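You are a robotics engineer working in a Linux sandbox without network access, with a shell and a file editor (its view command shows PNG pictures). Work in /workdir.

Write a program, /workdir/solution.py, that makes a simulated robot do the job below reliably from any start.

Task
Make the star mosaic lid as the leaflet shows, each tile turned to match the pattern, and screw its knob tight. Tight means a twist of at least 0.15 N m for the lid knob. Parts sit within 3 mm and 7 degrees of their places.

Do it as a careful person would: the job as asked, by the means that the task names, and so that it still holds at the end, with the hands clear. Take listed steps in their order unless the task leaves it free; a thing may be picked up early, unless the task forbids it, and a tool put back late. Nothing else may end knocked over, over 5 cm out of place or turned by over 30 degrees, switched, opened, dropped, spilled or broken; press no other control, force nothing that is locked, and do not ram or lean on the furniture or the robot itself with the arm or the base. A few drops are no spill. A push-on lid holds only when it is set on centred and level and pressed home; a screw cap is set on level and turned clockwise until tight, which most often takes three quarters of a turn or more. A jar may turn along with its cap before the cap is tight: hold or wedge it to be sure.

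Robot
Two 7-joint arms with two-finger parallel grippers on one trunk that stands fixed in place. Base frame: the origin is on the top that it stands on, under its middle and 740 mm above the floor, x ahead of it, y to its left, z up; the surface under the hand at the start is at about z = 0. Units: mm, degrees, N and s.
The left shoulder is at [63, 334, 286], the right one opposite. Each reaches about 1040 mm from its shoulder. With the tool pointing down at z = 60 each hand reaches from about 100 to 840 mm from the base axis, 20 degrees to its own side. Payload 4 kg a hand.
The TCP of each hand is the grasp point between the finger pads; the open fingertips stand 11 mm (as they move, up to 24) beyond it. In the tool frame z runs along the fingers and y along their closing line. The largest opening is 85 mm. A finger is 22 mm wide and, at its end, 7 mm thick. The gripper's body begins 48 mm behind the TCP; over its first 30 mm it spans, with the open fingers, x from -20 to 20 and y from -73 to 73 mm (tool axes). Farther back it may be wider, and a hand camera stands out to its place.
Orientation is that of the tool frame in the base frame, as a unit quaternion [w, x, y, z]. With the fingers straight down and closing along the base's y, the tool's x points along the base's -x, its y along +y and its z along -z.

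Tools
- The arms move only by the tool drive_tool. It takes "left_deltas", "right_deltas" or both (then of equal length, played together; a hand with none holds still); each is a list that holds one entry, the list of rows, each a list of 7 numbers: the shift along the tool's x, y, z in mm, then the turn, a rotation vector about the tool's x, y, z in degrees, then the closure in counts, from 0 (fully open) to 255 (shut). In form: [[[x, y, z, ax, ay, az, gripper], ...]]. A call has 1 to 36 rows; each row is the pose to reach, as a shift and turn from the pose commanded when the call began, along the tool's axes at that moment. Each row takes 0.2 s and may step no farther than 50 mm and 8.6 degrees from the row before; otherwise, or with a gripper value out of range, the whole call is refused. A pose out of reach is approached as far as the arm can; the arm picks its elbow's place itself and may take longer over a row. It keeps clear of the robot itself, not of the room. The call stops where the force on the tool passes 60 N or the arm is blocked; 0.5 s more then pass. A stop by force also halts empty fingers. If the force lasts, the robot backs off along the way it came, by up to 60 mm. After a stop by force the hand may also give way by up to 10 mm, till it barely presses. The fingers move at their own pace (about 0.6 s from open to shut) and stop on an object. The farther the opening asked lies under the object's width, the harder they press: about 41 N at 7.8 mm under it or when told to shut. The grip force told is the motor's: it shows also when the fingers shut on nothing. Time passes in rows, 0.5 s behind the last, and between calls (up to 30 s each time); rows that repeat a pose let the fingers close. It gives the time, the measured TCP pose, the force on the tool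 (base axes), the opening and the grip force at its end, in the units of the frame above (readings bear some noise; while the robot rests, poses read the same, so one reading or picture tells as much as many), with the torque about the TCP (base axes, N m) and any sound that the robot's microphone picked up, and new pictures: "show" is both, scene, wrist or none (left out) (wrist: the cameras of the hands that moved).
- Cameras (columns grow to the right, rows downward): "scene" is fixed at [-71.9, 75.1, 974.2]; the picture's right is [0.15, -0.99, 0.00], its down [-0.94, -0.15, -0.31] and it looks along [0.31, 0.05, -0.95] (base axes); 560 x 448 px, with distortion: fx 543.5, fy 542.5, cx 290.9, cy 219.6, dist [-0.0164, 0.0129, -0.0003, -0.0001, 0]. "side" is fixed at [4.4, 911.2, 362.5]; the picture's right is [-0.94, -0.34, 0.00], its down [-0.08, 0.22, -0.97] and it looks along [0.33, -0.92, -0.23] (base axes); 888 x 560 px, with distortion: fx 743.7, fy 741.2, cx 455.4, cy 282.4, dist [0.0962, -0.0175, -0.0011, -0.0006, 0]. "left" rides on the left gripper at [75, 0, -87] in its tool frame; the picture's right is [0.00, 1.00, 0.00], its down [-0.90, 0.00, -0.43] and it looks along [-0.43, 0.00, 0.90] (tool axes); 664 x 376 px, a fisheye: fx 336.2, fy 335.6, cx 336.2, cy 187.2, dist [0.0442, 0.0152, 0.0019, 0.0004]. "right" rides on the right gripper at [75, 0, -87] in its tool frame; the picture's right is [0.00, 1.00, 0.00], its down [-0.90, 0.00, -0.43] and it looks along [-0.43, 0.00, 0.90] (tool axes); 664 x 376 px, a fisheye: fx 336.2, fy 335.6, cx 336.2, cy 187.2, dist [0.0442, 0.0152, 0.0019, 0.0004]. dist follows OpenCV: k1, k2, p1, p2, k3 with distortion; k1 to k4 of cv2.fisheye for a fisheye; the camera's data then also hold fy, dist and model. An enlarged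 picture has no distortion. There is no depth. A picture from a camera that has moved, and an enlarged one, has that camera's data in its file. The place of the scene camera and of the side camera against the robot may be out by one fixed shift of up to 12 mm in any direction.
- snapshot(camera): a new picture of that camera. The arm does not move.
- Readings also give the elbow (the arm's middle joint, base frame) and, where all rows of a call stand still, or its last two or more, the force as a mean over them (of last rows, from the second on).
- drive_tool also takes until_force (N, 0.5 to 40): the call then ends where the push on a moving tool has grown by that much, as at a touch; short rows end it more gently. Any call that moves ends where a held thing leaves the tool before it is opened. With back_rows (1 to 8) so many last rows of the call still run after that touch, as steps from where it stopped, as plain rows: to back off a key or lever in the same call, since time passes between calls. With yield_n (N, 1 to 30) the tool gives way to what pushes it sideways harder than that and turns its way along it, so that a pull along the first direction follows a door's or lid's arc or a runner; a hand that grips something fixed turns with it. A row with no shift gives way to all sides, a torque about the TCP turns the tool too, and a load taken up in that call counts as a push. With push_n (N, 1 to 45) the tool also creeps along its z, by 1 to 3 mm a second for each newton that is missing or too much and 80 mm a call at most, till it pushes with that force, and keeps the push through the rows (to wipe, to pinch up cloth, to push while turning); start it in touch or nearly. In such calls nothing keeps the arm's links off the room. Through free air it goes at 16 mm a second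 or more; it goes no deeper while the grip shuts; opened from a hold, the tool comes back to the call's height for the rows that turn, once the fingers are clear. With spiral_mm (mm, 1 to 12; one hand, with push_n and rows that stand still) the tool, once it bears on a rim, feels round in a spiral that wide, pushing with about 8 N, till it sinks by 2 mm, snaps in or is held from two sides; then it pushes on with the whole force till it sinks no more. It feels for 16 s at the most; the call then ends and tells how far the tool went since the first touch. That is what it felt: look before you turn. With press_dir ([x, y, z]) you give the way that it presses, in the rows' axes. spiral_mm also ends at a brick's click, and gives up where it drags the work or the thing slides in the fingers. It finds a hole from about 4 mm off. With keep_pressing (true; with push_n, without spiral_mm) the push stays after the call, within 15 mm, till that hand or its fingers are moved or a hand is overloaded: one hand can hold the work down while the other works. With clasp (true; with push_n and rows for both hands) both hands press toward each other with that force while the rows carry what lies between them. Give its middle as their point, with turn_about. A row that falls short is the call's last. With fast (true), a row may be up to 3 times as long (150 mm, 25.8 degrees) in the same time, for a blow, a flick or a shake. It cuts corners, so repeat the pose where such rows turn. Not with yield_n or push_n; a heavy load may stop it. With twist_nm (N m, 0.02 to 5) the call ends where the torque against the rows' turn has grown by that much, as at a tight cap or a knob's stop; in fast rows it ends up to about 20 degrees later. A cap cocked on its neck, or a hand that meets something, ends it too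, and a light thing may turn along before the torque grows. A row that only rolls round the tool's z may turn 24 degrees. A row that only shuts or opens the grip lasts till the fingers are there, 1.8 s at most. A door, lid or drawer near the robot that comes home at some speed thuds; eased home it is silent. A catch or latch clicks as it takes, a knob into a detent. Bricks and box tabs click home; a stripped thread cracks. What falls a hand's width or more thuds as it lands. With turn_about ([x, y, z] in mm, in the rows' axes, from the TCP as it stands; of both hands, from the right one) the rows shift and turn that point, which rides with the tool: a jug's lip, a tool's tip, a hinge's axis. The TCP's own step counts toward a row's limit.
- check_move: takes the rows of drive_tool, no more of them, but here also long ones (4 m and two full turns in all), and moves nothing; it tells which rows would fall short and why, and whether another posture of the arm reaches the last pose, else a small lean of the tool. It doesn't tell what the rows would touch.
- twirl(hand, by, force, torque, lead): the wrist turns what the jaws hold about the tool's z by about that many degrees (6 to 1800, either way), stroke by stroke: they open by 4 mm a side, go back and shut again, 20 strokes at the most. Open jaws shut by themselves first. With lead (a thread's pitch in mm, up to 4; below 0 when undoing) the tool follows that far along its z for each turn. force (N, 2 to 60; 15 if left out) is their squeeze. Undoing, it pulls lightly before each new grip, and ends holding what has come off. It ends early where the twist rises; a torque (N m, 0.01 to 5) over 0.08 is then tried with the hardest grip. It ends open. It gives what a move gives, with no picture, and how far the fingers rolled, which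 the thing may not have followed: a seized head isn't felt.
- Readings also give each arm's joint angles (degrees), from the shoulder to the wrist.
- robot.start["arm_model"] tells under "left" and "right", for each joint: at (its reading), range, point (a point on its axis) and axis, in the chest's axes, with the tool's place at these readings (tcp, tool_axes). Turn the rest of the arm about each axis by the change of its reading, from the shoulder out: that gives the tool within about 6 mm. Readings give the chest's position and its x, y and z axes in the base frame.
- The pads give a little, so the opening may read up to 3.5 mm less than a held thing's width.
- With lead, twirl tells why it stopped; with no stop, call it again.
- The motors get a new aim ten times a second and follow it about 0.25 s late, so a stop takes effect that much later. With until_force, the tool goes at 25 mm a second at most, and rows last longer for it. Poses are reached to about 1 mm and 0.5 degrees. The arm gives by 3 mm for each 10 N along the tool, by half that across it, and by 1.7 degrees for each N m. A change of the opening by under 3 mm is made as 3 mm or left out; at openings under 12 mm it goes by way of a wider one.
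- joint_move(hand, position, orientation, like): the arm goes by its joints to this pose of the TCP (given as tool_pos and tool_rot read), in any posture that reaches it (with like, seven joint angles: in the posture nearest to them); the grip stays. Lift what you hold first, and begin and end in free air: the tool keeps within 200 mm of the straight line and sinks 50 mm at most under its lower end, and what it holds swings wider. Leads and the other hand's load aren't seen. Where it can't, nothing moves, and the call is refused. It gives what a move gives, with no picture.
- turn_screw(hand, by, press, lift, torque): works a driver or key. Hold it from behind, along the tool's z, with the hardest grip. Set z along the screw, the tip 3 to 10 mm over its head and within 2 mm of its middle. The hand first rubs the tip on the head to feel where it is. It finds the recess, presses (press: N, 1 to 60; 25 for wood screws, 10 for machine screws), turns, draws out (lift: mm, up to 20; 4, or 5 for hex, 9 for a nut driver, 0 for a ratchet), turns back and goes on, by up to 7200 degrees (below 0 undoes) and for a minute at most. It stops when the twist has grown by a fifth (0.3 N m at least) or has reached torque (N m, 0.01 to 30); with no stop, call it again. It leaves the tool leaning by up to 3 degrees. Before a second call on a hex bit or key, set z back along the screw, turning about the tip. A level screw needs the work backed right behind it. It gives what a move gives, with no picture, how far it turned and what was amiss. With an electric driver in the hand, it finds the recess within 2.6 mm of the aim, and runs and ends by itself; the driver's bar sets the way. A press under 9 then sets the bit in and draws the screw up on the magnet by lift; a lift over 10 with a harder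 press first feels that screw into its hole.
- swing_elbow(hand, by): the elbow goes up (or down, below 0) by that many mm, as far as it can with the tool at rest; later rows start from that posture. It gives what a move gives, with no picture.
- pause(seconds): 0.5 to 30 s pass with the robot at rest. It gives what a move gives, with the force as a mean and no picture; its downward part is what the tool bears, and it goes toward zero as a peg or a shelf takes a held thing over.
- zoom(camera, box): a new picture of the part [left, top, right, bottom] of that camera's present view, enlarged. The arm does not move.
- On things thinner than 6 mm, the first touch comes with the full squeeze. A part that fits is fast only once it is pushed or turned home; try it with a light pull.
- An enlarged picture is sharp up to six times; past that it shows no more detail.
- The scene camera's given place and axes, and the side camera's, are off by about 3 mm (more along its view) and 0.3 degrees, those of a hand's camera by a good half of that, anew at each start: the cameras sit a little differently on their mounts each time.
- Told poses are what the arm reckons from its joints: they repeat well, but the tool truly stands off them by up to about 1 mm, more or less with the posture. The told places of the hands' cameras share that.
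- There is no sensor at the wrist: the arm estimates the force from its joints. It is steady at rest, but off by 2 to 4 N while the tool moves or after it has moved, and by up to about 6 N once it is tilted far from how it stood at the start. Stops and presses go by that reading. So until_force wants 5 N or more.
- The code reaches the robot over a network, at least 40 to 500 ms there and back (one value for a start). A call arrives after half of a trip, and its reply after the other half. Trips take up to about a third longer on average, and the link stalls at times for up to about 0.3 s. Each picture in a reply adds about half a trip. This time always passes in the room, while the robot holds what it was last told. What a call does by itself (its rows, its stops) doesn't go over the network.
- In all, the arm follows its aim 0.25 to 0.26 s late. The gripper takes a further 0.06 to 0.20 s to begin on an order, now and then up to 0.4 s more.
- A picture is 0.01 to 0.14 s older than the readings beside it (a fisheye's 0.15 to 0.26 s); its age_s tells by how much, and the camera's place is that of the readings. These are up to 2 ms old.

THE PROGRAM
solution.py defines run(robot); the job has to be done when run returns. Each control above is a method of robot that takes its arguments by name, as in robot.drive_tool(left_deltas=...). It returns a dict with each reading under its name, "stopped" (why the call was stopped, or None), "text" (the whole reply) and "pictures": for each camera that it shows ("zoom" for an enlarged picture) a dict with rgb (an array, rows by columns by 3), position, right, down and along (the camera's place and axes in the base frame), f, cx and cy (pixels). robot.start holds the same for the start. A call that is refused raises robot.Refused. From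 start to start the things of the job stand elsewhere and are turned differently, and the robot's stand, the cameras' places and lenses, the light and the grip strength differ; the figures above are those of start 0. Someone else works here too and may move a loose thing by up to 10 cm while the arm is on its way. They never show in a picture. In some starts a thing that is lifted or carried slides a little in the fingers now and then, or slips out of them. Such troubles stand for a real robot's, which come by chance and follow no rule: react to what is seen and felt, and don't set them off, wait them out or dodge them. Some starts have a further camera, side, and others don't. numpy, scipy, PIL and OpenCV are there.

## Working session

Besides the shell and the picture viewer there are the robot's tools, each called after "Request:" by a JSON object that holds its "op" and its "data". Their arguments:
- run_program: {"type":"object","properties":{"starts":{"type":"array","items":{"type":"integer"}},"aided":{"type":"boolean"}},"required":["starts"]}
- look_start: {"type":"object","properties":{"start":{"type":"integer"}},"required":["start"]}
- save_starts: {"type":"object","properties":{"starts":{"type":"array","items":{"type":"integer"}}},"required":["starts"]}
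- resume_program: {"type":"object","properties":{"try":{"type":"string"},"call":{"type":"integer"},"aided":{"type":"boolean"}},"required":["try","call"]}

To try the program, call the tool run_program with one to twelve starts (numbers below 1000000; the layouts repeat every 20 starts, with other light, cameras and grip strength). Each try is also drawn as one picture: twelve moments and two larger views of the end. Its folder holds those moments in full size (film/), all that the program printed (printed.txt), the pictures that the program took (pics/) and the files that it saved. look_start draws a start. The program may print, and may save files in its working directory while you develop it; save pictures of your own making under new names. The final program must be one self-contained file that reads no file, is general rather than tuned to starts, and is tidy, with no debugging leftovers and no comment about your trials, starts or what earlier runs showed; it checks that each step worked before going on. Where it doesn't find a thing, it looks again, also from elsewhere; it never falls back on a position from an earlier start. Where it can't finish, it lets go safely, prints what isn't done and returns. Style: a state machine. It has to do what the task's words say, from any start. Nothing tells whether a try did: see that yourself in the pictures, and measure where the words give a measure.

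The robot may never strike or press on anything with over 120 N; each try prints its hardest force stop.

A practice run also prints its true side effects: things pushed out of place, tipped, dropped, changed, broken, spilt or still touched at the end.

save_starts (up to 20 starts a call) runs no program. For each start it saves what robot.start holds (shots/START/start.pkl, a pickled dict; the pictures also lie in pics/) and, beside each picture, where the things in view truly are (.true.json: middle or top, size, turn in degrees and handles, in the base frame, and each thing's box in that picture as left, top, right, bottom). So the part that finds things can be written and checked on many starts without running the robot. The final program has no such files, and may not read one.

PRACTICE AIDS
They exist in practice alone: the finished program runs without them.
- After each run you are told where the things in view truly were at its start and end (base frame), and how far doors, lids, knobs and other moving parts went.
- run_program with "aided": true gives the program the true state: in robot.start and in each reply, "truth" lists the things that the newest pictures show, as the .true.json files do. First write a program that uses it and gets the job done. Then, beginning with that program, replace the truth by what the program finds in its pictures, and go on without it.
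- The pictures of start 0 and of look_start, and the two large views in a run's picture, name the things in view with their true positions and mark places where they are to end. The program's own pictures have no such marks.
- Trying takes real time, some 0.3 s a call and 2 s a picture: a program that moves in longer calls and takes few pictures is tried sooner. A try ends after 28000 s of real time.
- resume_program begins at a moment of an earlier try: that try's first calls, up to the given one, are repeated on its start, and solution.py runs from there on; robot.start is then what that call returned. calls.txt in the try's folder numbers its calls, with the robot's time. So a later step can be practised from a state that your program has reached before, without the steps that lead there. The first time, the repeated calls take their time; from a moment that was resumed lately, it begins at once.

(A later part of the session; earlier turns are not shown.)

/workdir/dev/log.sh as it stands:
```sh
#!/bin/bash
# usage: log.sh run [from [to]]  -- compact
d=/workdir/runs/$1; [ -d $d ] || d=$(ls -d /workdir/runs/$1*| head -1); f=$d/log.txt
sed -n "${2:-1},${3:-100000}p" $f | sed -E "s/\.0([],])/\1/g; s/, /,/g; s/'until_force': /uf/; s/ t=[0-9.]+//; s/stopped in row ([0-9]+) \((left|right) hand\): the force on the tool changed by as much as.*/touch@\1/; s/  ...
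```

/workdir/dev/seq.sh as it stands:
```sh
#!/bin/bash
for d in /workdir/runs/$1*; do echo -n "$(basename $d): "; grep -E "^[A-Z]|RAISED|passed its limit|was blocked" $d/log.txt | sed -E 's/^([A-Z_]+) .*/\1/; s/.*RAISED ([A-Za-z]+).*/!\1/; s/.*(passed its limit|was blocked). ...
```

Request:
{"op": "run_program", "data": {"starts": [17,18,7,9,1,8,10,11,12,14]}}

```text
start 17: the program ran to its end; ended at 1165 s after 536 calls; force stops 0; side effects: none; picture: runs/018_start17/film.png
truly, at the start (base frame, mm): frame bar middle [217.0, 230.0, 44.0], turned -90.0 degrees; frame bar middle [275.0, 230.0, 44.0], turned -90.0 degrees; frame bar middle [333.0, 230.0, 44.0], turned -90.0 degrees; frame bar middle [391.0, 230.0, 44.0], turned -90.0 degrees; centre tile middle [282.0, -168.0, 34.0], turned -90.0 degrees; point tile middle [212.0, -100.0, 34.0], turned 0.0 degrees; point tile middle [212.0, -236.0, 34.0], turned -90.0 degrees; point tile middle [282.0, -236.0, 34.0], turned -180.0 degrees; point tile middle [352.0, -168.0, 34.0], turned -90.0 degrees; corner tile middle [212.0, -168.0, 34.0], turned 90.0 degrees; corner tile middle [282.0, -100.0, 34.0], turned 0.0 degrees; corner tile middle [352.0, -100.0, 34.0], turned -90.0 degrees; corner tile middle [352.0, -236.0, 34.0], turned 0.0 degrees; wooden collar middle [407.0, 60.0, 32.0], turned -90.0 degrees; lid knob middle [407.0, -10.0, 36.0], turned -90.0 degrees; lid blank middle [272.0, 25.0, 50.0], turned -90.0 degrees
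truly, at the end (base frame, mm): frame bar middle [219.0, 18.0, 47.0], turned 91.0 degrees; frame bar middle [264.0, 78.0, 47.0], turned 1.0 degrees; frame bar middle [279.0, -27.0, 47.0], turned -179.0 degrees; frame bar middle [325.0, 33.0, 47.0], turned -89.0 degrees; centre tile middle [272.0, 25.0, 46.0], turned -90.0 degrees; point tile middle [272.0, 56.0, 46.0], turned 1.0 degrees; point tile middle [272.0, -5.0, 46.0], turned -179.0 degrees; point tile middle [241.0, 25.0, 46.0], turned 91.0 degrees; point tile middle [303.0, 26.0, 46.0], turned -89.0 degrees; corner tile middle [242.0, -5.0, 46.0], turned -179.0 degrees; corner tile middle [302.0, 56.0, 46.0], turned 1.0 degrees; corner tile middle [241.0, 55.0, 46.0], turned 91.0 degrees; corner tile middle [303.0, -4.0, 46.0], turned -89.0 degrees; wooden collar middle [272.0, 26.0, 58.0], turned -89.0 degrees; lid knob middle [272.0, 25.0, 72.0], turned -100.0 degrees; white tray middle [177.0, -785.0, 15.0], turned -90.0 degrees
calls 536 real 1145 {}

start 18: the program ran to its end; ended at 1086 s after 461 calls; force stops 0; side effects: none; picture: runs/018_start18/film.png
truly, at the start (base frame, mm): frame bar middle [267.0, 180.0, 44.0], turned -90.0 degrees; frame bar middle [325.0, 180.0, 44.0], turned -90.0 degrees; frame bar middle [383.0, 180.0, 44.0], turned -90.0 degrees; frame bar middle [441.0, 180.0, 44.0], turned -90.0 degrees; centre tile middle [332.0, -218.0, 34.0], turned -90.0 degrees; point tile middle [262.0, -150.0, 34.0], turned 0.0 degrees; point tile middle [262.0, -286.0, 34.0], turned -90.0 degrees; point tile middle [332.0, -286.0, 34.0], turned 180.0 degrees; point tile middle [402.0, -218.0, 34.0], turned -90.0 degrees; corner tile middle [262.0, -218.0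, 34.0], turned 90.0 degrees; corner tile middle [332.0, -150.0, 34.0], turned 0.0 degrees; corner tile middle [402.0, -150.0, 34.0], turned -90.0 degrees; corner tile middle [402.0, -286.0, 34.0], turned 0.0 degrees; wooden collar middle [457.0, 10.0, 32.0], turned -90.0 degrees; lid knob middle [457.0, -60.0, 36.0], turned -90.0 degrees; mosaic lid leaflet middle [640.0, -62.0, 133.0], turned -91.0 degrees
truly, at the end (base frame, mm): frame bar middle [270.0, -33.0, 47.0], turned -89.0 degrees; frame bar middle [330.0, -78.0, 47.0], turned -179.0 degrees; frame bar middle [375.0, -17.0, 47.0], turned -89.0 degrees; frame bar middle [314.0, 28.0, 47.0], turned 1.0 degrees; centre tile middle [323.0, -25.0, 46.0], turned -90.0 degrees; point tile middle [322.0, 6.0, 46.0], turned 1.0 degrees; point tile middle [293.0, -25.0, 46.0], turned 90.0 degrees; point tile middle [323.0, -55.0, 46.0], turned -179.0 degrees; point tile middle [353.0, -24.0, 46.0], turned -89.0 degrees; corner tile middle [353.0, -54.0, 46.0], turned -89.0 degrees; corner tile middle [352.0, 6.0, 46.0], turned 1.0 degrees; corner tile middle [293.0, -55.0, 46.0], turned -179.0 degrees; corner tile middle [292.0, 5.0, 46.0], turned 91.0 degrees; wooden collar middle [323.0, -25.0, 58.0], turned -91.0 degrees; lid knob middle [322.0, -25.0, 72.0], turned -107.0 degrees
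calls 461 real 1146 {}

start 7: the program ran to its end; ended at 1310 s after 596 calls; force stops 0; side effects: none; picture: runs/018_start7/film.png
truly, at the start (base frame, mm): frame bar middle [217.0, 230.0, 44.0], turned -90.0 degrees; frame bar middle [275.0, 230.0, 44.0], turned -90.0 degrees; frame bar middle [333.0, 230.0, 44.0], turned -90.0 degrees; frame bar middle [391.0, 230.0, 44.0], turned -90.0 degrees; centre tile middle [282.0, -168.0, 34.0], turned -90.0 degrees; point tile middle [212.0, -100.0, 34.0], turned 0.0 degrees; point tile middle [212.0, -236.0, 34.0], turned -90.0 degrees; point tile middle [282.0, -236.0, 34.0], turned -180.0 degrees; point tile middle [352.0, -168.0, 34.0], turned -90.0 degrees; corner tile middle [212.0, -168.0, 34.0], turned 90.0 degrees; corner tile middle [282.0, -100.0, 34.0], turned 0.0 degrees; corner tile middle [352.0, -100.0, 34.0], turned -90.0 degrees; corner tile middle [352.0, -236.0, 34.0], turned 0.0 degrees; wooden collar middle [407.0, 60.0, 32.0], turned -90.0 degrees; lid knob middle [407.0, -10.0, 36.0], turned -90.0 degrees; mosaic lid leaflet middle [583.0, 25.0, 133.0], turned -89.0 degrees
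truly, at the end (base frame, mm): frame bar middle [219.0, 17.0, 47.0], turned 91.0 degrees; frame bar middle [280.0, -27.0, 47.0], turned -179.0 degrees; frame bar middle [324.0, 33.0, 47.0], turned -89.0 degrees; frame bar middle [264.0, 78.0, 47.0], turned 1.0 degrees; centre tile middle [272.0, 25.0, 46.0], turned -180.0 degrees; point tile middle [271.0, 56.0, 46.0], turned 0.0 degrees; point tile middle [242.0, 25.0, 46.0], turned 91.0 degrees; point tile middle [272.0, -5.0, 46.0], turned -179.0 degrees; point tile middle [302.0, 25.0, 46.0], turned -89.0 degrees; corner tile middle [241.0, 55.0, 46.0], turned 91.0 degrees; corner tile middle [301.0, 56.0, 46.0], turned 0.0 degrees; corner tile middle [242.0, -5.0, 46.0], turned -179.0 degrees; corner tile middle [303.0, -5.0, 46.0], turned -89.0 degrees; wooden collar middle [272.0, 25.0, 58.0], turned -90.0 degrees; lid knob middle [272.0, 25.0, 72.0], turned -97.0 degrees; white tray middle [177.0, -785.0, 15.0], turned -90.0 degrees
calls 596 real 1270 {}

start 9: the program ran to its end; ended at 969 s after 480 calls; force stops 0; side effects: none; picture: runs/018_start9/film.png
truly, at the start (base frame, mm): frame bar middle [217.0, 180.0, 44.0], turned -90.0 degrees; frame bar middle [275.0, 180.0, 44.0], turned -90.0 degrees; frame bar middle [333.0, 180.0, 44.0], turned -90.0 degrees; frame bar middle [391.0, 180.0, 44.0], turned -90.0 degrees; centre tile middle [282.0, -218.0, 34.0], turned -90.0 degrees; point tile middle [212.0, -150.0, 34.0], turned 0.0 degrees; point tile middle [212.0, -286.0, 34.0], turned -90.0 degrees; point tile middle [282.0, -286.0, 34.0], turned -180.0 degrees; point tile middle [352.0, -218.0, 34.0], turned -90.0 degrees; corner tile middle [212.0, -218.0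, 34.0], turned 90.0 degrees; corner tile middle [282.0, -150.0, 34.0], turned 0.0 degrees; corner tile middle [352.0, -150.0, 34.0], turned -90.0 degrees; corner tile middle [352.0, -286.0, 34.0], turned 0.0 degrees; wooden collar middle [407.0, 10.0, 32.0], turned -90.0 degrees; lid knob middle [407.0, -60.0, 36.0], turned -90.0 degrees; mosaic lid leaflet middle [585.0, -39.0, 133.0], turned -91.0 degrees
truly, at the end (base frame, mm): frame bar middle [220.0, -33.0, 47.0], turned -89.0 degrees; frame bar middle [280.0, -77.0, 47.0], turned 1.0 degrees; frame bar middle [325.0, -17.0, 47.0], turned -89.0 degrees; frame bar middle [264.0, 28.0, 47.0], turned 1.0 degrees; centre tile middle [272.0, -24.0, 46.0], turned -90.0 degrees; point tile middle [242.0, -25.0, 46.0], turned 91.0 degrees; point tile middle [272.0, 6.0, 46.0], turned 1.0 degrees; point tile middle [272.0, -55.0, 46.0], turned -180.0 degrees; point tile middle [302.0, -24.0, 46.0], turned -90.0 degrees; corner tile middle [242.0, -55.0, 46.0], turned -180.0 degrees; corner tile middle [303.0, -55.0, 46.0], turned -90.0 degrees; corner tile middle [302.0, 6.0, 46.0], turned 1.0 degrees; corner tile middle [242.0, 5.0, 46.0], turned 91.0 degrees; wooden collar middle [272.0, -24.0, 58.0], turned -90.0 degrees; lid knob middle [272.0, -25.0, 72.0], turned -99.0 degrees
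calls 480 real 1065 {}

start 1: the program ran to its end; ended at 974 s after 478 calls; force stops 0; side effects: none; picture: runs/018_start1/film.png
truly, at the start (base frame, mm): frame bar middle [217.0, 230.0, 44.0], turned -90.0 degrees; frame bar middle [275.0, 230.0, 44.0], turned -90.0 degrees; frame bar middle [333.0, 230.0, 44.0], turned -90.0 degrees; frame bar middle [391.0, 230.0, 44.0], turned -90.0 degrees; centre tile middle [282.0, -168.0, 34.0], turned -90.0 degrees; point tile middle [212.0, -100.0, 34.0], turned 0.0 degrees; point tile middle [212.0, -236.0, 34.0], turned -90.0 degrees; point tile middle [282.0, -236.0, 34.0], turned -180.0 degrees; point tile middle [352.0, -168.0, 34.0], turned -90.0 degrees; corner tile middle [212.0, -168.0, 34.0], turned 90.0 degrees; corner tile middle [282.0, -100.0, 34.0], turned 0.0 degrees; corner tile middle [352.0, -100.0, 34.0], turned -90.0 degrees; corner tile middle [352.0, -236.0, 34.0], turned 0.0 degrees; wooden collar middle [407.0, 60.0, 32.0], turned -90.0 degrees; lid knob middle [407.0, -10.0, 36.0], turned -90.0 degrees; lid blank middle [272.0, 25.0, 50.0], turned -90.0 degrees
truly, at the end (base frame, mm): frame bar middle [219.0, 19.0, 47.0], turned -91.0 degrees; frame bar middle [266.0, 78.0, 47.0], turned 179.0 degrees; frame bar middle [279.0, -27.0, 47.0], turned 0.0 degrees; frame bar middle [325.0, 32.0, 47.0], turned -91.0 degrees; centre tile middle [272.0, 25.0, 46.0], turned -91.0 degrees; point tile middle [242.0, 26.0, 46.0], turned 89.0 degrees; point tile middle [272.0, -5.0, 46.0], turned 179.0 degrees; point tile middle [273.0, 56.0, 46.0], turned -1.0 degrees; point tile middle [303.0, 25.0, 46.0], turned -91.0 degrees; corner tile middle [242.0, -4.0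, 46.0], turned 179.0 degrees; corner tile middle [303.0, 55.0, 46.0], turned -1.0 degrees; corner tile middle [302.0, -5.0, 46.0], turned -91.0 degrees; corner tile middle [243.0, 56.0, 46.0], turned 89.0 degrees; wooden collar middle [272.0, 25.0, 58.0], turned -91.0 degrees; lid knob middle [272.0, 25.0, 72.0], turned -103.0 degrees; white tray middle [177.0, -785.0, 15.0], turned -90.0 degrees
calls 478 real 1031 {}

start 8: the program ran to its end; ended at 1703 s after 820 calls; force stops 0; side effects: none; picture: runs/018_start8/film.png
truly, at the start (base frame, mm): frame bar middle [217.0, 230.0, 44.0], turned -90.0 degrees; frame bar middle [275.0, 230.0, 44.0], turned -90.0 degrees; frame bar middle [333.0, 230.0, 44.0], turned -90.0 degrees; frame bar middle [391.0, 230.0, 44.0], turned -90.0 degrees; centre tile middle [282.0, -168.0, 34.0], turned -90.0 degrees; point tile middle [212.0, -100.0, 34.0], turned 0.0 degrees; point tile middle [212.0, -236.0, 34.0], turned -90.0 degrees; point tile middle [282.0, -236.0, 34.0], turned -180.0 degrees; point tile middle [352.0, -168.0, 34.0], turned -90.0 degrees; corner tile middle [212.0, -168.0, 34.0], turned 90.0 degrees; corner tile middle [282.0, -100.0, 34.0], turned 0.0 degrees; corner tile middle [352.0, -100.0, 34.0], turned -90.0 degrees; corner tile middle [352.0, -236.0, 34.0], turned 0.0 degrees; wooden collar middle [407.0, 60.0, 32.0], turned -90.0 degrees; lid knob middle [407.0, -10.0, 36.0], turned -90.0 degrees; mosaic lid leaflet middle [591.0, 14.0, 133.0], turned -92.0 degrees
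truly, at the end (base frame, mm): frame bar middle [219.0, 19.0, 47.0], turned 89.0 degrees; frame bar middle [325.0, 32.0, 47.0], turned -91.0 degrees; frame bar middle [278.0, -27.0, 47.0], turned 179.0 degrees; frame bar middle [266.0, 78.0, 47.0], turned -1.0 degrees; centre tile middle [272.0, 26.0, 46.0], turned -91.0 degrees; point tile middle [242.0, 26.0, 46.0], turned 89.0 degrees; point tile middle [272.0, -4.0, 46.0], turned 179.0 degrees; point tile middle [302.0, 25.0, 46.0], turned -91.0 degrees; point tile middle [273.0, 56.0, 46.0], turned -1.0 degrees; corner tile middle [243.0, 56.0, 46.0], turned 89.0 degrees; corner tile middle [303.0, 55.0, 46.0], turned -1.0 degrees; corner tile middle [302.0, -5.0, 46.0], turned -91.0 degrees; corner tile middle [241.0, -4.0, 46.0], turned 179.0 degrees; wooden collar middle [272.0, 26.0, 58.0], turned -91.0 degrees; lid knob middle [272.0, 25.0, 72.0], turned -99.0 degrees; white tray middle [177.0, -785.0, 15.0], turned -90.0 degrees
calls 820 real 1487 {}

start 10: the program ran to its end; ended at 1139 s after 500 calls; force stops 0; side effects: none; picture: runs/018_start10/film.png
truly, at the start (base frame, mm): frame bar middle [217.0, 280.0, 44.0], turned -90.0 degrees; frame bar middle [275.0, 280.0, 44.0], turned -90.0 degrees; frame bar middle [333.0, 280.0, 44.0], turned -90.0 degrees; frame bar middle [391.0, 280.0, 44.0], turned -90.0 degrees; centre tile middle [282.0, -118.0, 34.0], turned -90.0 degrees; point tile middle [212.0, -50.0, 34.0], turned 0.0 degrees; point tile middle [212.0, -186.0, 34.0], turned -90.0 degrees; point tile middle [282.0, -186.0, 34.0], turned 180.0 degrees; point tile middle [352.0, -118.0, 34.0], turned -90.0 degrees; corner tile middle [212.0, -118.0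, 34.0], turned 90.0 degrees; corner tile middle [282.0, -50.0, 34.0], turned 0.0 degrees; corner tile middle [352.0, -50.0, 34.0], turned -90.0 degrees; corner tile middle [352.0, -186.0, 34.0], turned 0.0 degrees; wooden collar middle [407.0, 110.0, 32.0], turned -90.0 degrees; lid knob middle [407.0, 40.0, 36.0], turned -90.0 degrees; mosaic lid leaflet middle [600.0, 131.0, 133.0], turned -90.0 degrees
truly, at the end (base frame, mm): frame bar middle [220.0, 69.0, 47.0], turned -91.0 degrees; frame bar middle [266.0, 128.0, 47.0], turned -1.0 degrees; frame bar middle [279.0, 22.0, 47.0], turned -1.0 degrees; frame bar middle [325.0, 81.0, 47.0], turned -91.0 degrees; centre tile middle [273.0, 75.0, 46.0], turned -91.0 degrees; point tile middle [273.0, 105.0, 46.0], turned -1.0 degrees; point tile middle [242.0, 76.0, 46.0], turned 89.0 degrees; point tile middle [272.0, 44.0, 46.0], turned 179.0 degrees; point tile middle [303.0, 75.0, 46.0], turned -91.0 degrees; corner tile middle [242.0, 45.0, 46.0], turned 180.0 degrees; corner tile middle [303.0, 105.0, 46.0], turned -1.0 degrees; corner tile middle [243.0, 106.0, 46.0], turned 89.0 degrees; corner tile middle [302.0, 44.0, 46.0], turned -91.0 degrees; wooden collar middle [273.0, 75.0, 58.0], turned -91.0 degrees; lid knob middle [272.0, 75.0, 72.0], turned -100.0 degrees; white tray middle [177.0, -735.0, 15.0], turned -90.0 degrees
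calls 500 real 1223 {}

start 11: the program ran to its end; ended at 1042 s after 496 calls; force stops 0; side effects: none; picture: runs/018_start11/film.png
truly, at the start (base frame, mm): frame bar middle [217.0, 230.0, 44.0], turned -90.0 degrees; frame bar middle [275.0, 230.0, 44.0], turned -90.0 degrees; frame bar middle [333.0, 230.0, 44.0], turned -90.0 degrees; frame bar middle [391.0, 230.0, 44.0], turned -90.0 degrees; centre tile middle [282.0, -168.0, 34.0], turned -90.0 degrees; point tile middle [212.0, -100.0, 34.0], turned 0.0 degrees; point tile middle [212.0, -236.0, 34.0], turned -90.0 degrees; point tile middle [282.0, -236.0, 34.0], turned -180.0 degrees; point tile middle [352.0, -168.0, 34.0], turned -90.0 degrees; corner tile middle [212.0, -168.0, 34.0], turned 90.0 degrees; corner tile middle [282.0, -100.0, 34.0], turned 0.0 degrees; corner tile middle [352.0, -100.0, 34.0], turned -90.0 degrees; corner tile middle [352.0, -236.0, 34.0], turned 0.0 degrees; wooden collar middle [407.0, 60.0, 32.0], turned -90.0 degrees; lid knob middle [407.0, -10.0, 36.0], turned -90.0 degrees; mosaic lid leaflet middle [592.0, 49.0, 133.0], turned -93.0 degrees
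truly, at the end (base frame, mm): frame bar middle [220.0, 18.0, 47.0], turned -90.0 degrees; frame bar middle [279.0, -27.0, 47.0], turned 0.0 degrees; frame bar middle [265.0, 78.0, 47.0], turned 180.0 degrees; frame bar middle [325.0, 32.0, 47.0], turned -90.0 degrees; centre tile middle [272.0, 25.0, 46.0], turned -90.0 degrees; point tile middle [242.0, 26.0, 46.0], turned 89.0 degrees; point tile middle [303.0, 25.0, 46.0], turned -90.0 degrees; point tile middle [272.0, -5.0, 46.0], turned 180.0 degrees; point tile middle [272.0, 56.0, 46.0], turned 0.0 degrees; corner tile middle [242.0, 56.0, 46.0], turned 89.0 degrees; corner tile middle [302.0, -5.0, 46.0], turned -90.0 degrees; corner tile middle [302.0, 55.0, 46.0], turned 0.0 degrees; corner tile middle [242.0, -5.0, 46.0], turned 180.0 degrees; wooden collar middle [272.0, 25.0, 58.0], turned -90.0 degrees; lid knob middle [272.0, 25.0, 72.0], turned -97.0 degrees; white tray middle [177.0, -785.0, 15.0], turned -90.0 degrees
calls 496 real 1071 {}

start 12: the program ran to its end; ended at 979 s after 509 calls; force stops 0; side effects: none; picture: runs/018_start12/film.png
truly, at the start (base frame, mm): frame bar middle [267.0, 280.0, 44.0], turned -90.0 degrees; frame bar middle [325.0, 280.0, 44.0], turned -90.0 degrees; frame bar middle [383.0, 280.0, 44.0], turned -90.0 degrees; frame bar middle [441.0, 280.0, 44.0], turned -90.0 degrees; centre tile middle [332.0, -118.0, 34.0], turned -90.0 degrees; point tile middle [262.0, -50.0, 34.0], turned 0.0 degrees; point tile middle [262.0, -186.0, 34.0], turned -90.0 degrees; point tile middle [332.0, -186.0, 34.0], turned -180.0 degrees; point tile middle [402.0, -118.0, 34.0], turned -90.0 degrees; corner tile middle [262.0, -118.0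, 34.0], turned 90.0 degrees; corner tile middle [332.0, -50.0, 34.0], turned 0.0 degrees; corner tile middle [402.0, -50.0, 34.0], turned -90.0 degrees; corner tile middle [402.0, -186.0, 34.0], turned 0.0 degrees; wooden collar middle [457.0, 110.0, 32.0], turned -90.0 degrees; lid knob middle [457.0, 40.0, 36.0], turned -90.0 degrees; mosaic lid leaflet middle [644.0, 81.0, 133.0], turned -91.0 degrees
truly, at the end (base frame, mm): frame bar middle [270.0, 67.0, 47.0], turned -89.0 degrees; frame bar middle [375.0, 83.0, 47.0], turned -89.0 degrees; frame bar middle [330.0, 23.0, 47.0], turned 1.0 degrees; frame bar middle [314.0, 128.0, 47.0], turned 1.0 degrees; centre tile middle [322.0, 75.0, 46.0], turned -89.0 degrees; point tile middle [323.0, 45.0, 46.0], turned -179.0 degrees; point tile middle [292.0, 75.0, 46.0], turned 91.0 degrees; point tile middle [322.0, 106.0, 46.0], turned 1.0 degrees; point tile middle [353.0, 76.0, 46.0], turned -89.0 degrees; corner tile middle [293.0, 44.0, 46.0], turned -179.0 degrees; corner tile middle [352.0, 106.0, 46.0], turned 1.0 degrees; corner tile middle [292.0, 105.0, 46.0], turned 91.0 degrees; corner tile middle [353.0, 45.0, 46.0], turned -89.0 degrees; wooden collar middle [322.0, 75.0, 58.0], turned -89.0 degrees; lid knob middle [322.0, 75.0, 72.0], turned -107.0 degrees; white tray middle [227.0, -735.0, 15.0], turned -90.0 degrees
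calls 509 real 1062 {}

start 14: the program ran to its end; ended at 1140 s after 483 calls; force stops 0; side effects: none; picture: runs/018_start14/film.png
truly, at the start (base frame, mm): frame bar middle [217.0, 230.0, 44.0], turned -90.0 degrees; frame bar middle [275.0, 230.0, 44.0], turned -90.0 degrees; frame bar middle [333.0, 230.0, 44.0], turned -90.0 degrees; frame bar middle [391.0, 230.0, 44.0], turned -90.0 degrees; centre tile middle [282.0, -168.0, 34.0], turned -90.0 degrees; point tile middle [212.0, -100.0, 34.0], turned 0.0 degrees; point tile middle [212.0, -236.0, 34.0], turned -90.0 degrees; point tile middle [282.0, -236.0, 34.0], turned -180.0 degrees; point tile middle [352.0, -168.0, 34.0], turned -90.0 degrees; corner tile middle [212.0, -168.0, 34.0], turned 90.0 degrees; corner tile middle [282.0, -100.0, 34.0], turned 0.0 degrees; corner tile middle [352.0, -100.0, 34.0], turned -90.0 degrees; corner tile middle [352.0, -236.0, 34.0], turned 0.0 degrees; wooden collar middle [407.0, 60.0, 32.0], turned -90.0 degrees; lid knob middle [407.0, -10.0, 36.0], turned -90.0 degrees; mosaic lid leaflet middle [587.0, 49.0, 133.0], turned -92.0 degrees
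truly, at the end (base frame, mm): frame bar middle [220.0, 18.0, 47.0], turned -89.0 degrees; frame bar middle [264.0, 78.0, 47.0], turned -179.0 degrees; frame bar middle [280.0, -27.0, 47.0], turned 1.0 degrees; frame bar middle [325.0, 33.0, 47.0], turned -89.0 degrees; centre tile middle [272.0, 26.0, 46.0], turned -89.0 degrees; point tile middle [273.0, -4.0, 46.0], turned -179.0 degrees; point tile middle [242.0, 25.0, 46.0], turned 91.0 degrees; point tile middle [272.0, 56.0, 46.0], turned 1.0 degrees; point tile middle [303.0, 26.0, 46.0], turned -89.0 degrees; corner tile middle [242.0, 55.0, 46.0], turned 91.0 degrees; corner tile middle [302.0, 56.0, 46.0], turned 1.0 degrees; corner tile middle [243.0, -5.0, 46.0], turned -179.0 degrees; corner tile middle [303.0, -4.0, 46.0], turned -89.0 degrees; wooden collar middle [272.0, 26.0, 58.0], turned -89.0 degrees; lid knob middle [272.0, 25.0, 72.0], turned -102.0 degrees; white tray middle [177.0, -785.0, 15.0], turned -90.0 degrees
calls 483 real 1170 {}
```

```bash
cd /workdir; dev/seq.sh 018; for d in runs/018*; do echo -n "$(basename $d) "; grep twirl $d/log.txt | sed -E 's/.*rolled: ([0-9.]+).*/\1/' | tr '\n' ' '; grep -c REFUSED $d/log.txt; done
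```

```text
018_start1: ...............FINISH 

018_start10: .......SEEK GRASP SURVEY ........FINISH 

018_start11: ....SEEK GRASP SURVEY ...........FINISH 

018_start12: ........SEEK GRASP SURVEY .......FINISH 

018_start14: ...............FINISH 

018_start17: ........ !slip LOCATE RESCUE SET_DOWN LOCATE .......FINISH 

018_start18: ...............FINISH 

018_start7: .. !slip LOCATE RESCUE SET_DOWN LOCATE ..SEEK SURVEY ..... !slip LOCATE ......FINISH 

018_start8:  !slip LOCATE SURVEY . !slip LOCATE SURVEY ..SEEK GRASP BRING INSERT !Slipped RECOVER CHECK LOCATE NUDGE CHECK ..SEEK GRASP BRING INSERT BRING INSERT CHECK !slip LOCATE !slip LOCATE .LOCATE RESCUE DRAG_FREE LOCATE RESCUE DRAG_FREE LOCATE NUDGE CHECK . !slip LOCATE ......FINISH 

018_start9: SEEK GRASP BRING INSERT BRING INSERT CHECK ..............FINISH 

018_start1 640.0 640.0 177.0 2.0 0
018_start10 640.0 640.0 224.0 22.0 0
018_start11 640.0 640.0 170.0 36.0 0
018_start12 640.0 640.0 161.0 2.0 0
018_start14 640.0 640.0 156.0 2.0 0
018_start17 640.0 640.0 177.0 2.0 0
018_start18 640.0 640.0 161.0 2.0 0
018_start7 640.0 640.0 157.0 9.0 0
018_start8 640.0 640.0 190.0 53.0 0
018_start9 640.0 640.0 150.0 8.0 0
```

View /workdir/runs/018_start8/film.png

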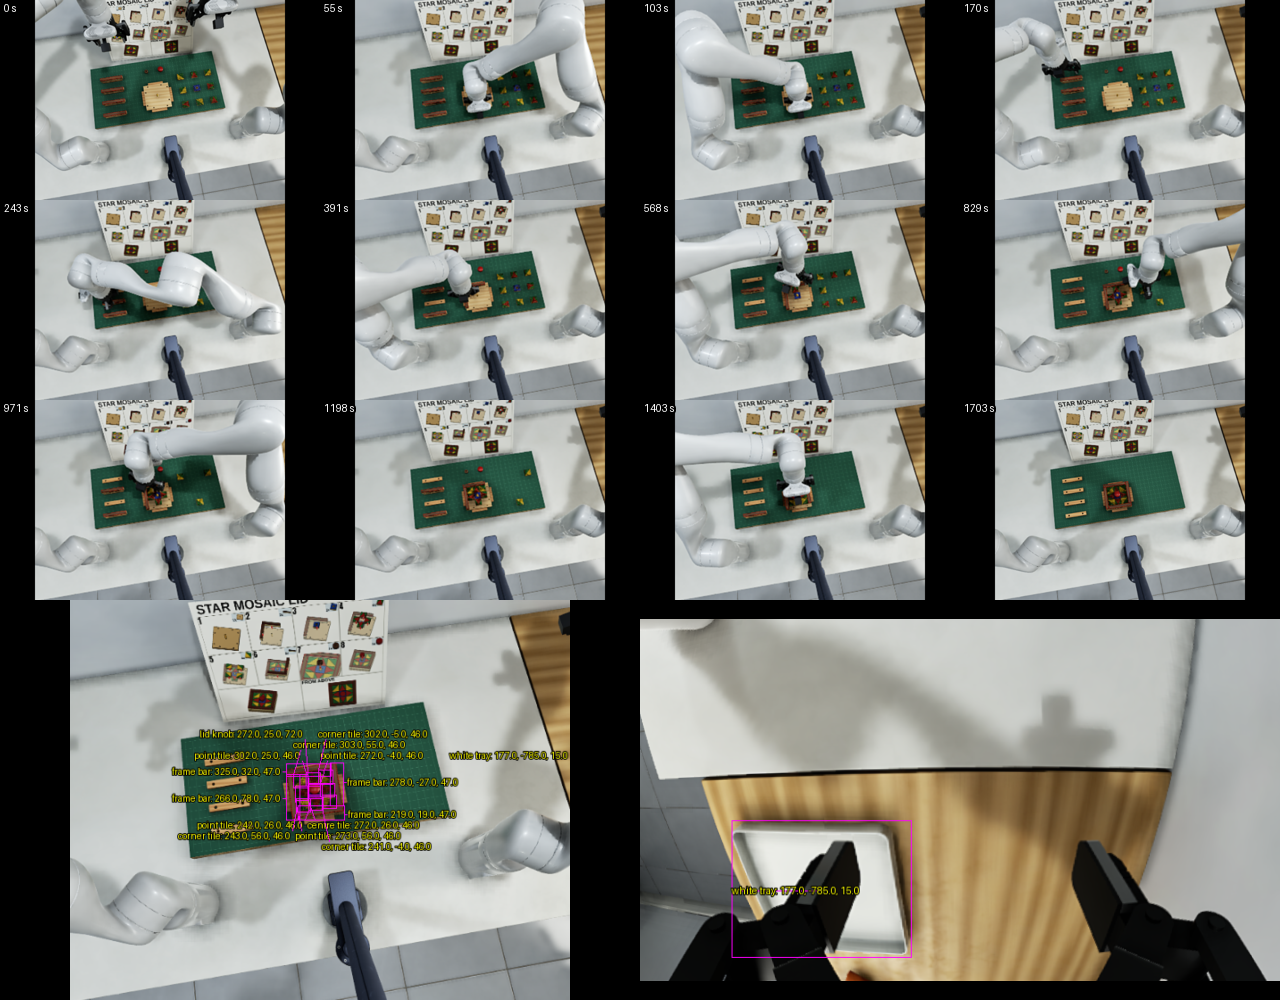

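```bash
cd /workdir && W=175 dev/log.sh 018_start8 | awk '/^SEEK far bar/{p=1} /^SEEK centre/{p=0} p' | grep -E "^[A-Z]|hunt|RAISED|STOP|fit |snapshot|search .'frame" | cut -c1-165 | head -70
```

```text
SEEK far bar
 search ['frame bar'] 0.80@[120,205,89] 0.52@[74,189,89]
 fit frame bar n=9 lid:[119.38 204.9 -2.63 -0. -0.02 89.98] vs guess:[-0.2 -0.16 0.38 -0.01 -0.01 0.34] e=0.87 c=1.00
GRASP far bar
BRING far bar
 #80 l n=4 d=[-0.1,-0,-51,0,0,0,255] -> p=[390.4,229.8,120.7] F=[0.8,0.5,-3.3] w=0.0 j=[-8,25,-34,120,22,41,50] STOP stopped in row 4 (left hand): the held thing lef
 RAISED Slipped [390.85 230.45 36. ]
RECOVER far bar
LOCATE far bar
 #86 snapshot left
 #91 snapshot left
 #96 snapshot left
 #101 snapshot left
 hunt frame bar about [391. 230.] mid=[390.82 230.9 48.07] x=[-0.01 -1. 0.02] up=[ 0.07 -0.02 -1. ] score=0.25 (6.3s)
SURVEY far bar
 #105 snapshot left
 search ['frame bar'] 0.62@[117,205,88] 0.61@[60,205,88] 0.50@[3,205,88]
 #108 snapshot left
 search ['frame bar'] 0.62@[3,205,92] 0.60@[60,204,88] 0.53@[-55,205,88]
 #112 snapshot right
 #115 snapshot right
 search ['frame bar'] 0.46@[2,150,88]
 #118 snapshot right
 #121 snapshot right
SEEK far bar
 search ['frame bar'] 0.79@[4,206,91] 0.51@[50,229,88]
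 fit frame bar n=9 lid:[ 4.05 205.11 -2.75 0.03 -0.04 89.99] vs guess:[-0.27 -0.28 -0.34 0. -0.02 -0.43] e=0.90 c=1.00
GRASP far bar
BRING far bar
 fit frame bar n=63 lid:[51.93 6.69 44.09 -0.22 0.21 89.95] vs guess:[-0.3 0.03 -3.72 -0. 0.13 -0.02] e=0.76 c=0.97
INSERT far bar
CHECK far bar
 fit frame bar n=25 lid:[52.66 7.18 0.04 0.62 0.52 89.91] vs guess:[ 0.06 -0.06 0.04 0.72 -0.06 -0.09] e=0.84 c=1.00
SEEK left bar
 search ['frame bar'] 0.80@[118,206,89] 0.52@[73,189,89]
 fit frame bar n=9 lid:[118.73 205.42 -2.85 0. -0.01 89.97] vs guess:[-0.11 -0.19 0.16 -0.01 -0.01 0.27] e=0.88 c=1.00
GRASP left bar
BRING left bar
 #153 l n=4 d=[0.2,-0.1,-51,-0,0,-0,255] -> p=[390.4,231.5,124.4] F=[1.3,0.2,-2.9] w=0.0 j=[-10,25,-34,120,21,41,52] STOP stopped in row 4 (left hand): the held thin
 RAISED Slipped [390.71 230.81 36. ]
RECOVER left bar
LOCATE left bar
 #159 snapshot left
 #164 snapshot left
 #169 snapshot left
 #174 snapshot left
 hunt frame bar about [391. 231.] mid=[391.45 231.16 49.13] x=[ 0. -1. 0.01] up=[ 0.07 -0.01 -1. ] score=0.26 (6.5s)
SURVEY left bar
 #178 snapshot left
 search ['frame bar'] 0.62@[119,204,92] 0.59@[61,204,88] 0.44@[53,50,92]
 #181 snapshot left
 search ['frame bar'] 0.61@[60,204,88] 0.55@[-55,205,88]
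 #185 snapshot right
 search ['frame bar'] 0.66@[54,7,92]
 #188 snapshot right
 search ['frame bar'] 0.58@[53,6,88]
 #191 snapshot right
 search ['frame bar'] 0.42@[53,-50,92]
 #194 snapshot right
SEEK left bar
 search ['frame bar'] 0.78@[120,205,92] 0.49@[74,183,92]
 fit frame bar n=9 lid:[119.59 205.29 -2.55 0.02 -0.02 90.57] vs guess:[-0.21 0.2 0.46 -0. -0.03 -0.28] e=0.87 c=1.00
GRASP left bar
BRING left bar
 fit frame bar n=63 lid:[ -9.85 52.61 47.32 -0.69 0.19 179.72] vs guess:[-0.07 0.05 0.22 0. 0.21 0.17] e=0.75 c=0.95
INSERT left bar
 #212 l n=16 d=[-0.1,-0,15.5,0,0,0,255] {uf15.0} -> p=[264.8,77.6,78.9] F=[0.2,0.5,0] w=14.1 j=[43,26,-10,127,9,28,-60] STOP touch@16
CHECK left bar
 fit frame bar n=25 lid:[ -7.75 52.44 -0.23 0.72 1.28 179.97] vs guess:[ 0.63 0.16 -0.23 0.81 -0.46 -0.03] e=0.94 c=1.00
```

```bash
cd /workdir && W=175 dev/log.sh 018_start8 | awk '/^SEEK near point/{p=1} /^SEEK near left/{p=0} p' | grep -E "^[A-Z]|hunt|RAISED|STOP|fit |rescue|push_n" | grep -v -E "n=25.*e=0.[6-9].* c=(0.9|1)" | sed -E 's/ j=\[[^]]*\]//' | cut -c1-165 | head -90
```

```text
SEEK near point tile
 fit point tile n=9 lid:[ -60.96 -125.01 -11.75 0.04 -0.05 90.15] vs guess:[-0.29 0.05 0.31 -0. -0.04 -0.06] e=0.85 c=1.00
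GRASP near point tile
BRING near point tile
 fit point tile n=63 lid:[-32.55 -0.54 40.18 0. -0.04 179.58] vs guess:[ 0.21 -0.01 0.89 -0. -0.24 -0.08] e=0.74 c=0.82
INSERT near point tile
 #379 r n=7 d=[-0,-0,6.7,-0,0,-0,255] {uf9.0} -> p=[240,24.4,72.4] F=[-1.1,-1.5,-0.8] w=29.9 STOP touch@5
BRING near point tile
 fit point tile n=63 lid:[ -33.07 0.57 37.37 -1.06 0.21 -179.83] vs guess:[ 0.27 -0.01 -2.33 0. -0.45 0.04] e=0.71 c=0.85
INSERT near point tile
 #387 r n=7 d=[0.1,0.1,6.7,0,0,0,255] {uf9.0} -> p=[240.5,24.5,72] F=[-1.5,0.6,-0.6] w=29.9 STOP touch@7
CHECK near point tile
SEEK far left corner tile
 fit corner tile n=9 lid:[ 8.64 -125.29 -12. 0.07 -0. -0.04] vs guess:[ 0.05 -1.04 0.06 0.05 0.01 -0.09] e=0.89 c=0.99
GRASP far left corner tile
BRING far left corner tile
 RAISED Slipped [ 280.54 -100.2 26.5 ]
RECOVER far left corner tile
LOCATE far left corner tile
 #406 r n=1 d=[-0,0,-1.1,0,0,0,255] -> p=[280.8,-100.7,112.4] F=[-2.2,-1.7,-0.3] w=0.0 STOP stopped in row 1 (right hand): the held thing left the t
 hunt corner tile about [ 281. -100.] mid=[ 280.49 -100.36 32.57] x=[ 1. -0.01 -0.02] up=[0.02 0.02 1. ] score=1.77 (6.6s)
SEEK far left corner tile
 fit corner tile n=9 lid:[ 8.16 -125.72 -11.66 0.07 0.01 0.1 ] vs guess:[-0.05 -0.87 0.39 0.05 0.01 -0.08] e=0.86 c=0.99
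GRASP far left corner tile
BRING far left corner tile
 #442 r n=7 d=[20.8,-154.3,0.7,-0,-0,0.1,255] -> p=[290.6,-23.4,111.7] F=[-0.7,-1.6,-0.8] w=0.0 STOP stopped in row 4 (right hand): the held thing 
 RAISED Slipped [283.46 -78.09 78.82]
RECOVER far left corner tile
LOCATE far left corner tile
 hunt corner tile about [283. -78.] mid=[284.6 -63.81 33.07] x=[ 1. 0. -0.07] up=[0.07 0.06 1. ] score=1.76 (6.6s)
SEEK far left corner tile
 fit corner tile n=9 lid:[ 13.19 -88.41 -12.09 0.04 0. 0.06] vs guess:[ 0.02 -0.45 -0.05 0.02 0.01 -0.64] e=0.87 c=1.00
GRASP far left corner tile
BRING far left corner tile
 fit corner tile n=63 lid:[28.23 28.19 39.71 0.12 -0.25 -0.37] vs guess:[-0.02 -0.11 0.7 0.18 -0. -0.06] e=0.81 c=0.86
INSERT far left corner tile
CHECK far left corner tile
 fit corner tile n=25 lid:[31.73 30.4 0.81 1.22 -0.06 1.58] vs guess:[ 1.63 0.3 0.81 1.22 -0.06 1.58] e=0.47 c=0.81
 fit point tile n=25 lid:[31.13 -0.96 -2.19 -1.11 0.11 -0.33] vs guess:[ 0.83 0.64 -2.19 -1.11 0.11 -0.33] e=0.75 c=0.87
 fit corner tile n=25 lid:[30.62 31.26 -0.04 -1.47 -3.63 -0.35] vs guess:[ 0.52 1.16 -0.04 -1.47 -3.63 -0.35] e=0.49 c=0.49
 fit corner tile n=25 lid:[28.24 33.27 1.75 3.01 3.41 2.34] vs guess:[-1.86 3.17 1.75 3.01 3.41 2.34] e=0.41 c=0.63
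LOCATE far left corner tile
 hunt corner tile about [302. 56.] mid=[299.28 53.04 51.52] x=[ 1. -0.02 -0.04] up=[0.04 0.65 0.76] score=1.15 (6.0s)
RESCUE far left corner tile
 rescue options 0 (0.4s)
DRAG_FREE far left corner tile
 #525 r n=12 d=[0,0.1,23,0,-0,-0,255] {uf6.0} -> p=[299,53.2,89.6] F=[-1.3,0,0.2] w=0.0 STOP touch@11
 #526 r n=10 d=[-2.7,9.6,0,0,0,-0,255] {'push_n': 9.0} -> p=[295.1,58.5,88.2] F=[2.5,-5.1,8.1] w=0.0
LOCATE far left corner tile
 hunt corner tile about [292. 60.] mid=[298.68 52.9 51.3 ] x=[ 1. -0.01 0.01] up=[-0. 0.64 0.77] score=1.11 (6.5s)
RESCUE far left corner tile
 rescue options 0 (0.5s)
DRAG_FREE far left corner tile
LOCATE far left corner tile
 hunt corner tile about [299. 43.] mid=[298.65 53.68 45.55] x=[ 1. -0.01 0.01] up=[-0.01 0.03 1. ] score=1.35 (5.7s)
NUDGE far left corner tile
 #582 r n=18 d=[-0,0,35,0,0,0,255] {uf6.0} -> p=[298.8,53.4,76.4] F=[0,-1.9,0.3] w=0.0 STOP touch@17
 #583 r n=6 d=[2.9,1.5,0,0,0,-0.9,255] {'push_n': 9.0} -> p=[300.7,55.5,76.3] F=[-3.2,-2.6,8.5] w=0.0
CHECK far left corner tile
SEEK far right corner tile
 fit corner tile n=9 lid:[ 78.78 -125.4 -11.84 0.06 -0.03 -89.96] vs guess:[ 0.09 -0.91 0.2 0.05 -0.01 0.34] e=0.85 c=0.99
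GRASP far right corner tile
BRING far right corner tile
 fit corner tile n=63 lid:[ 28.28 -34.79 39.51 0.5 -0.28 -90.04] vs guess:[-0.02 0.2 0.33 0.49 0. 0.01] e=0.80 c=0.88
INSERT far right corner tile
CHECK far right corner tile
```

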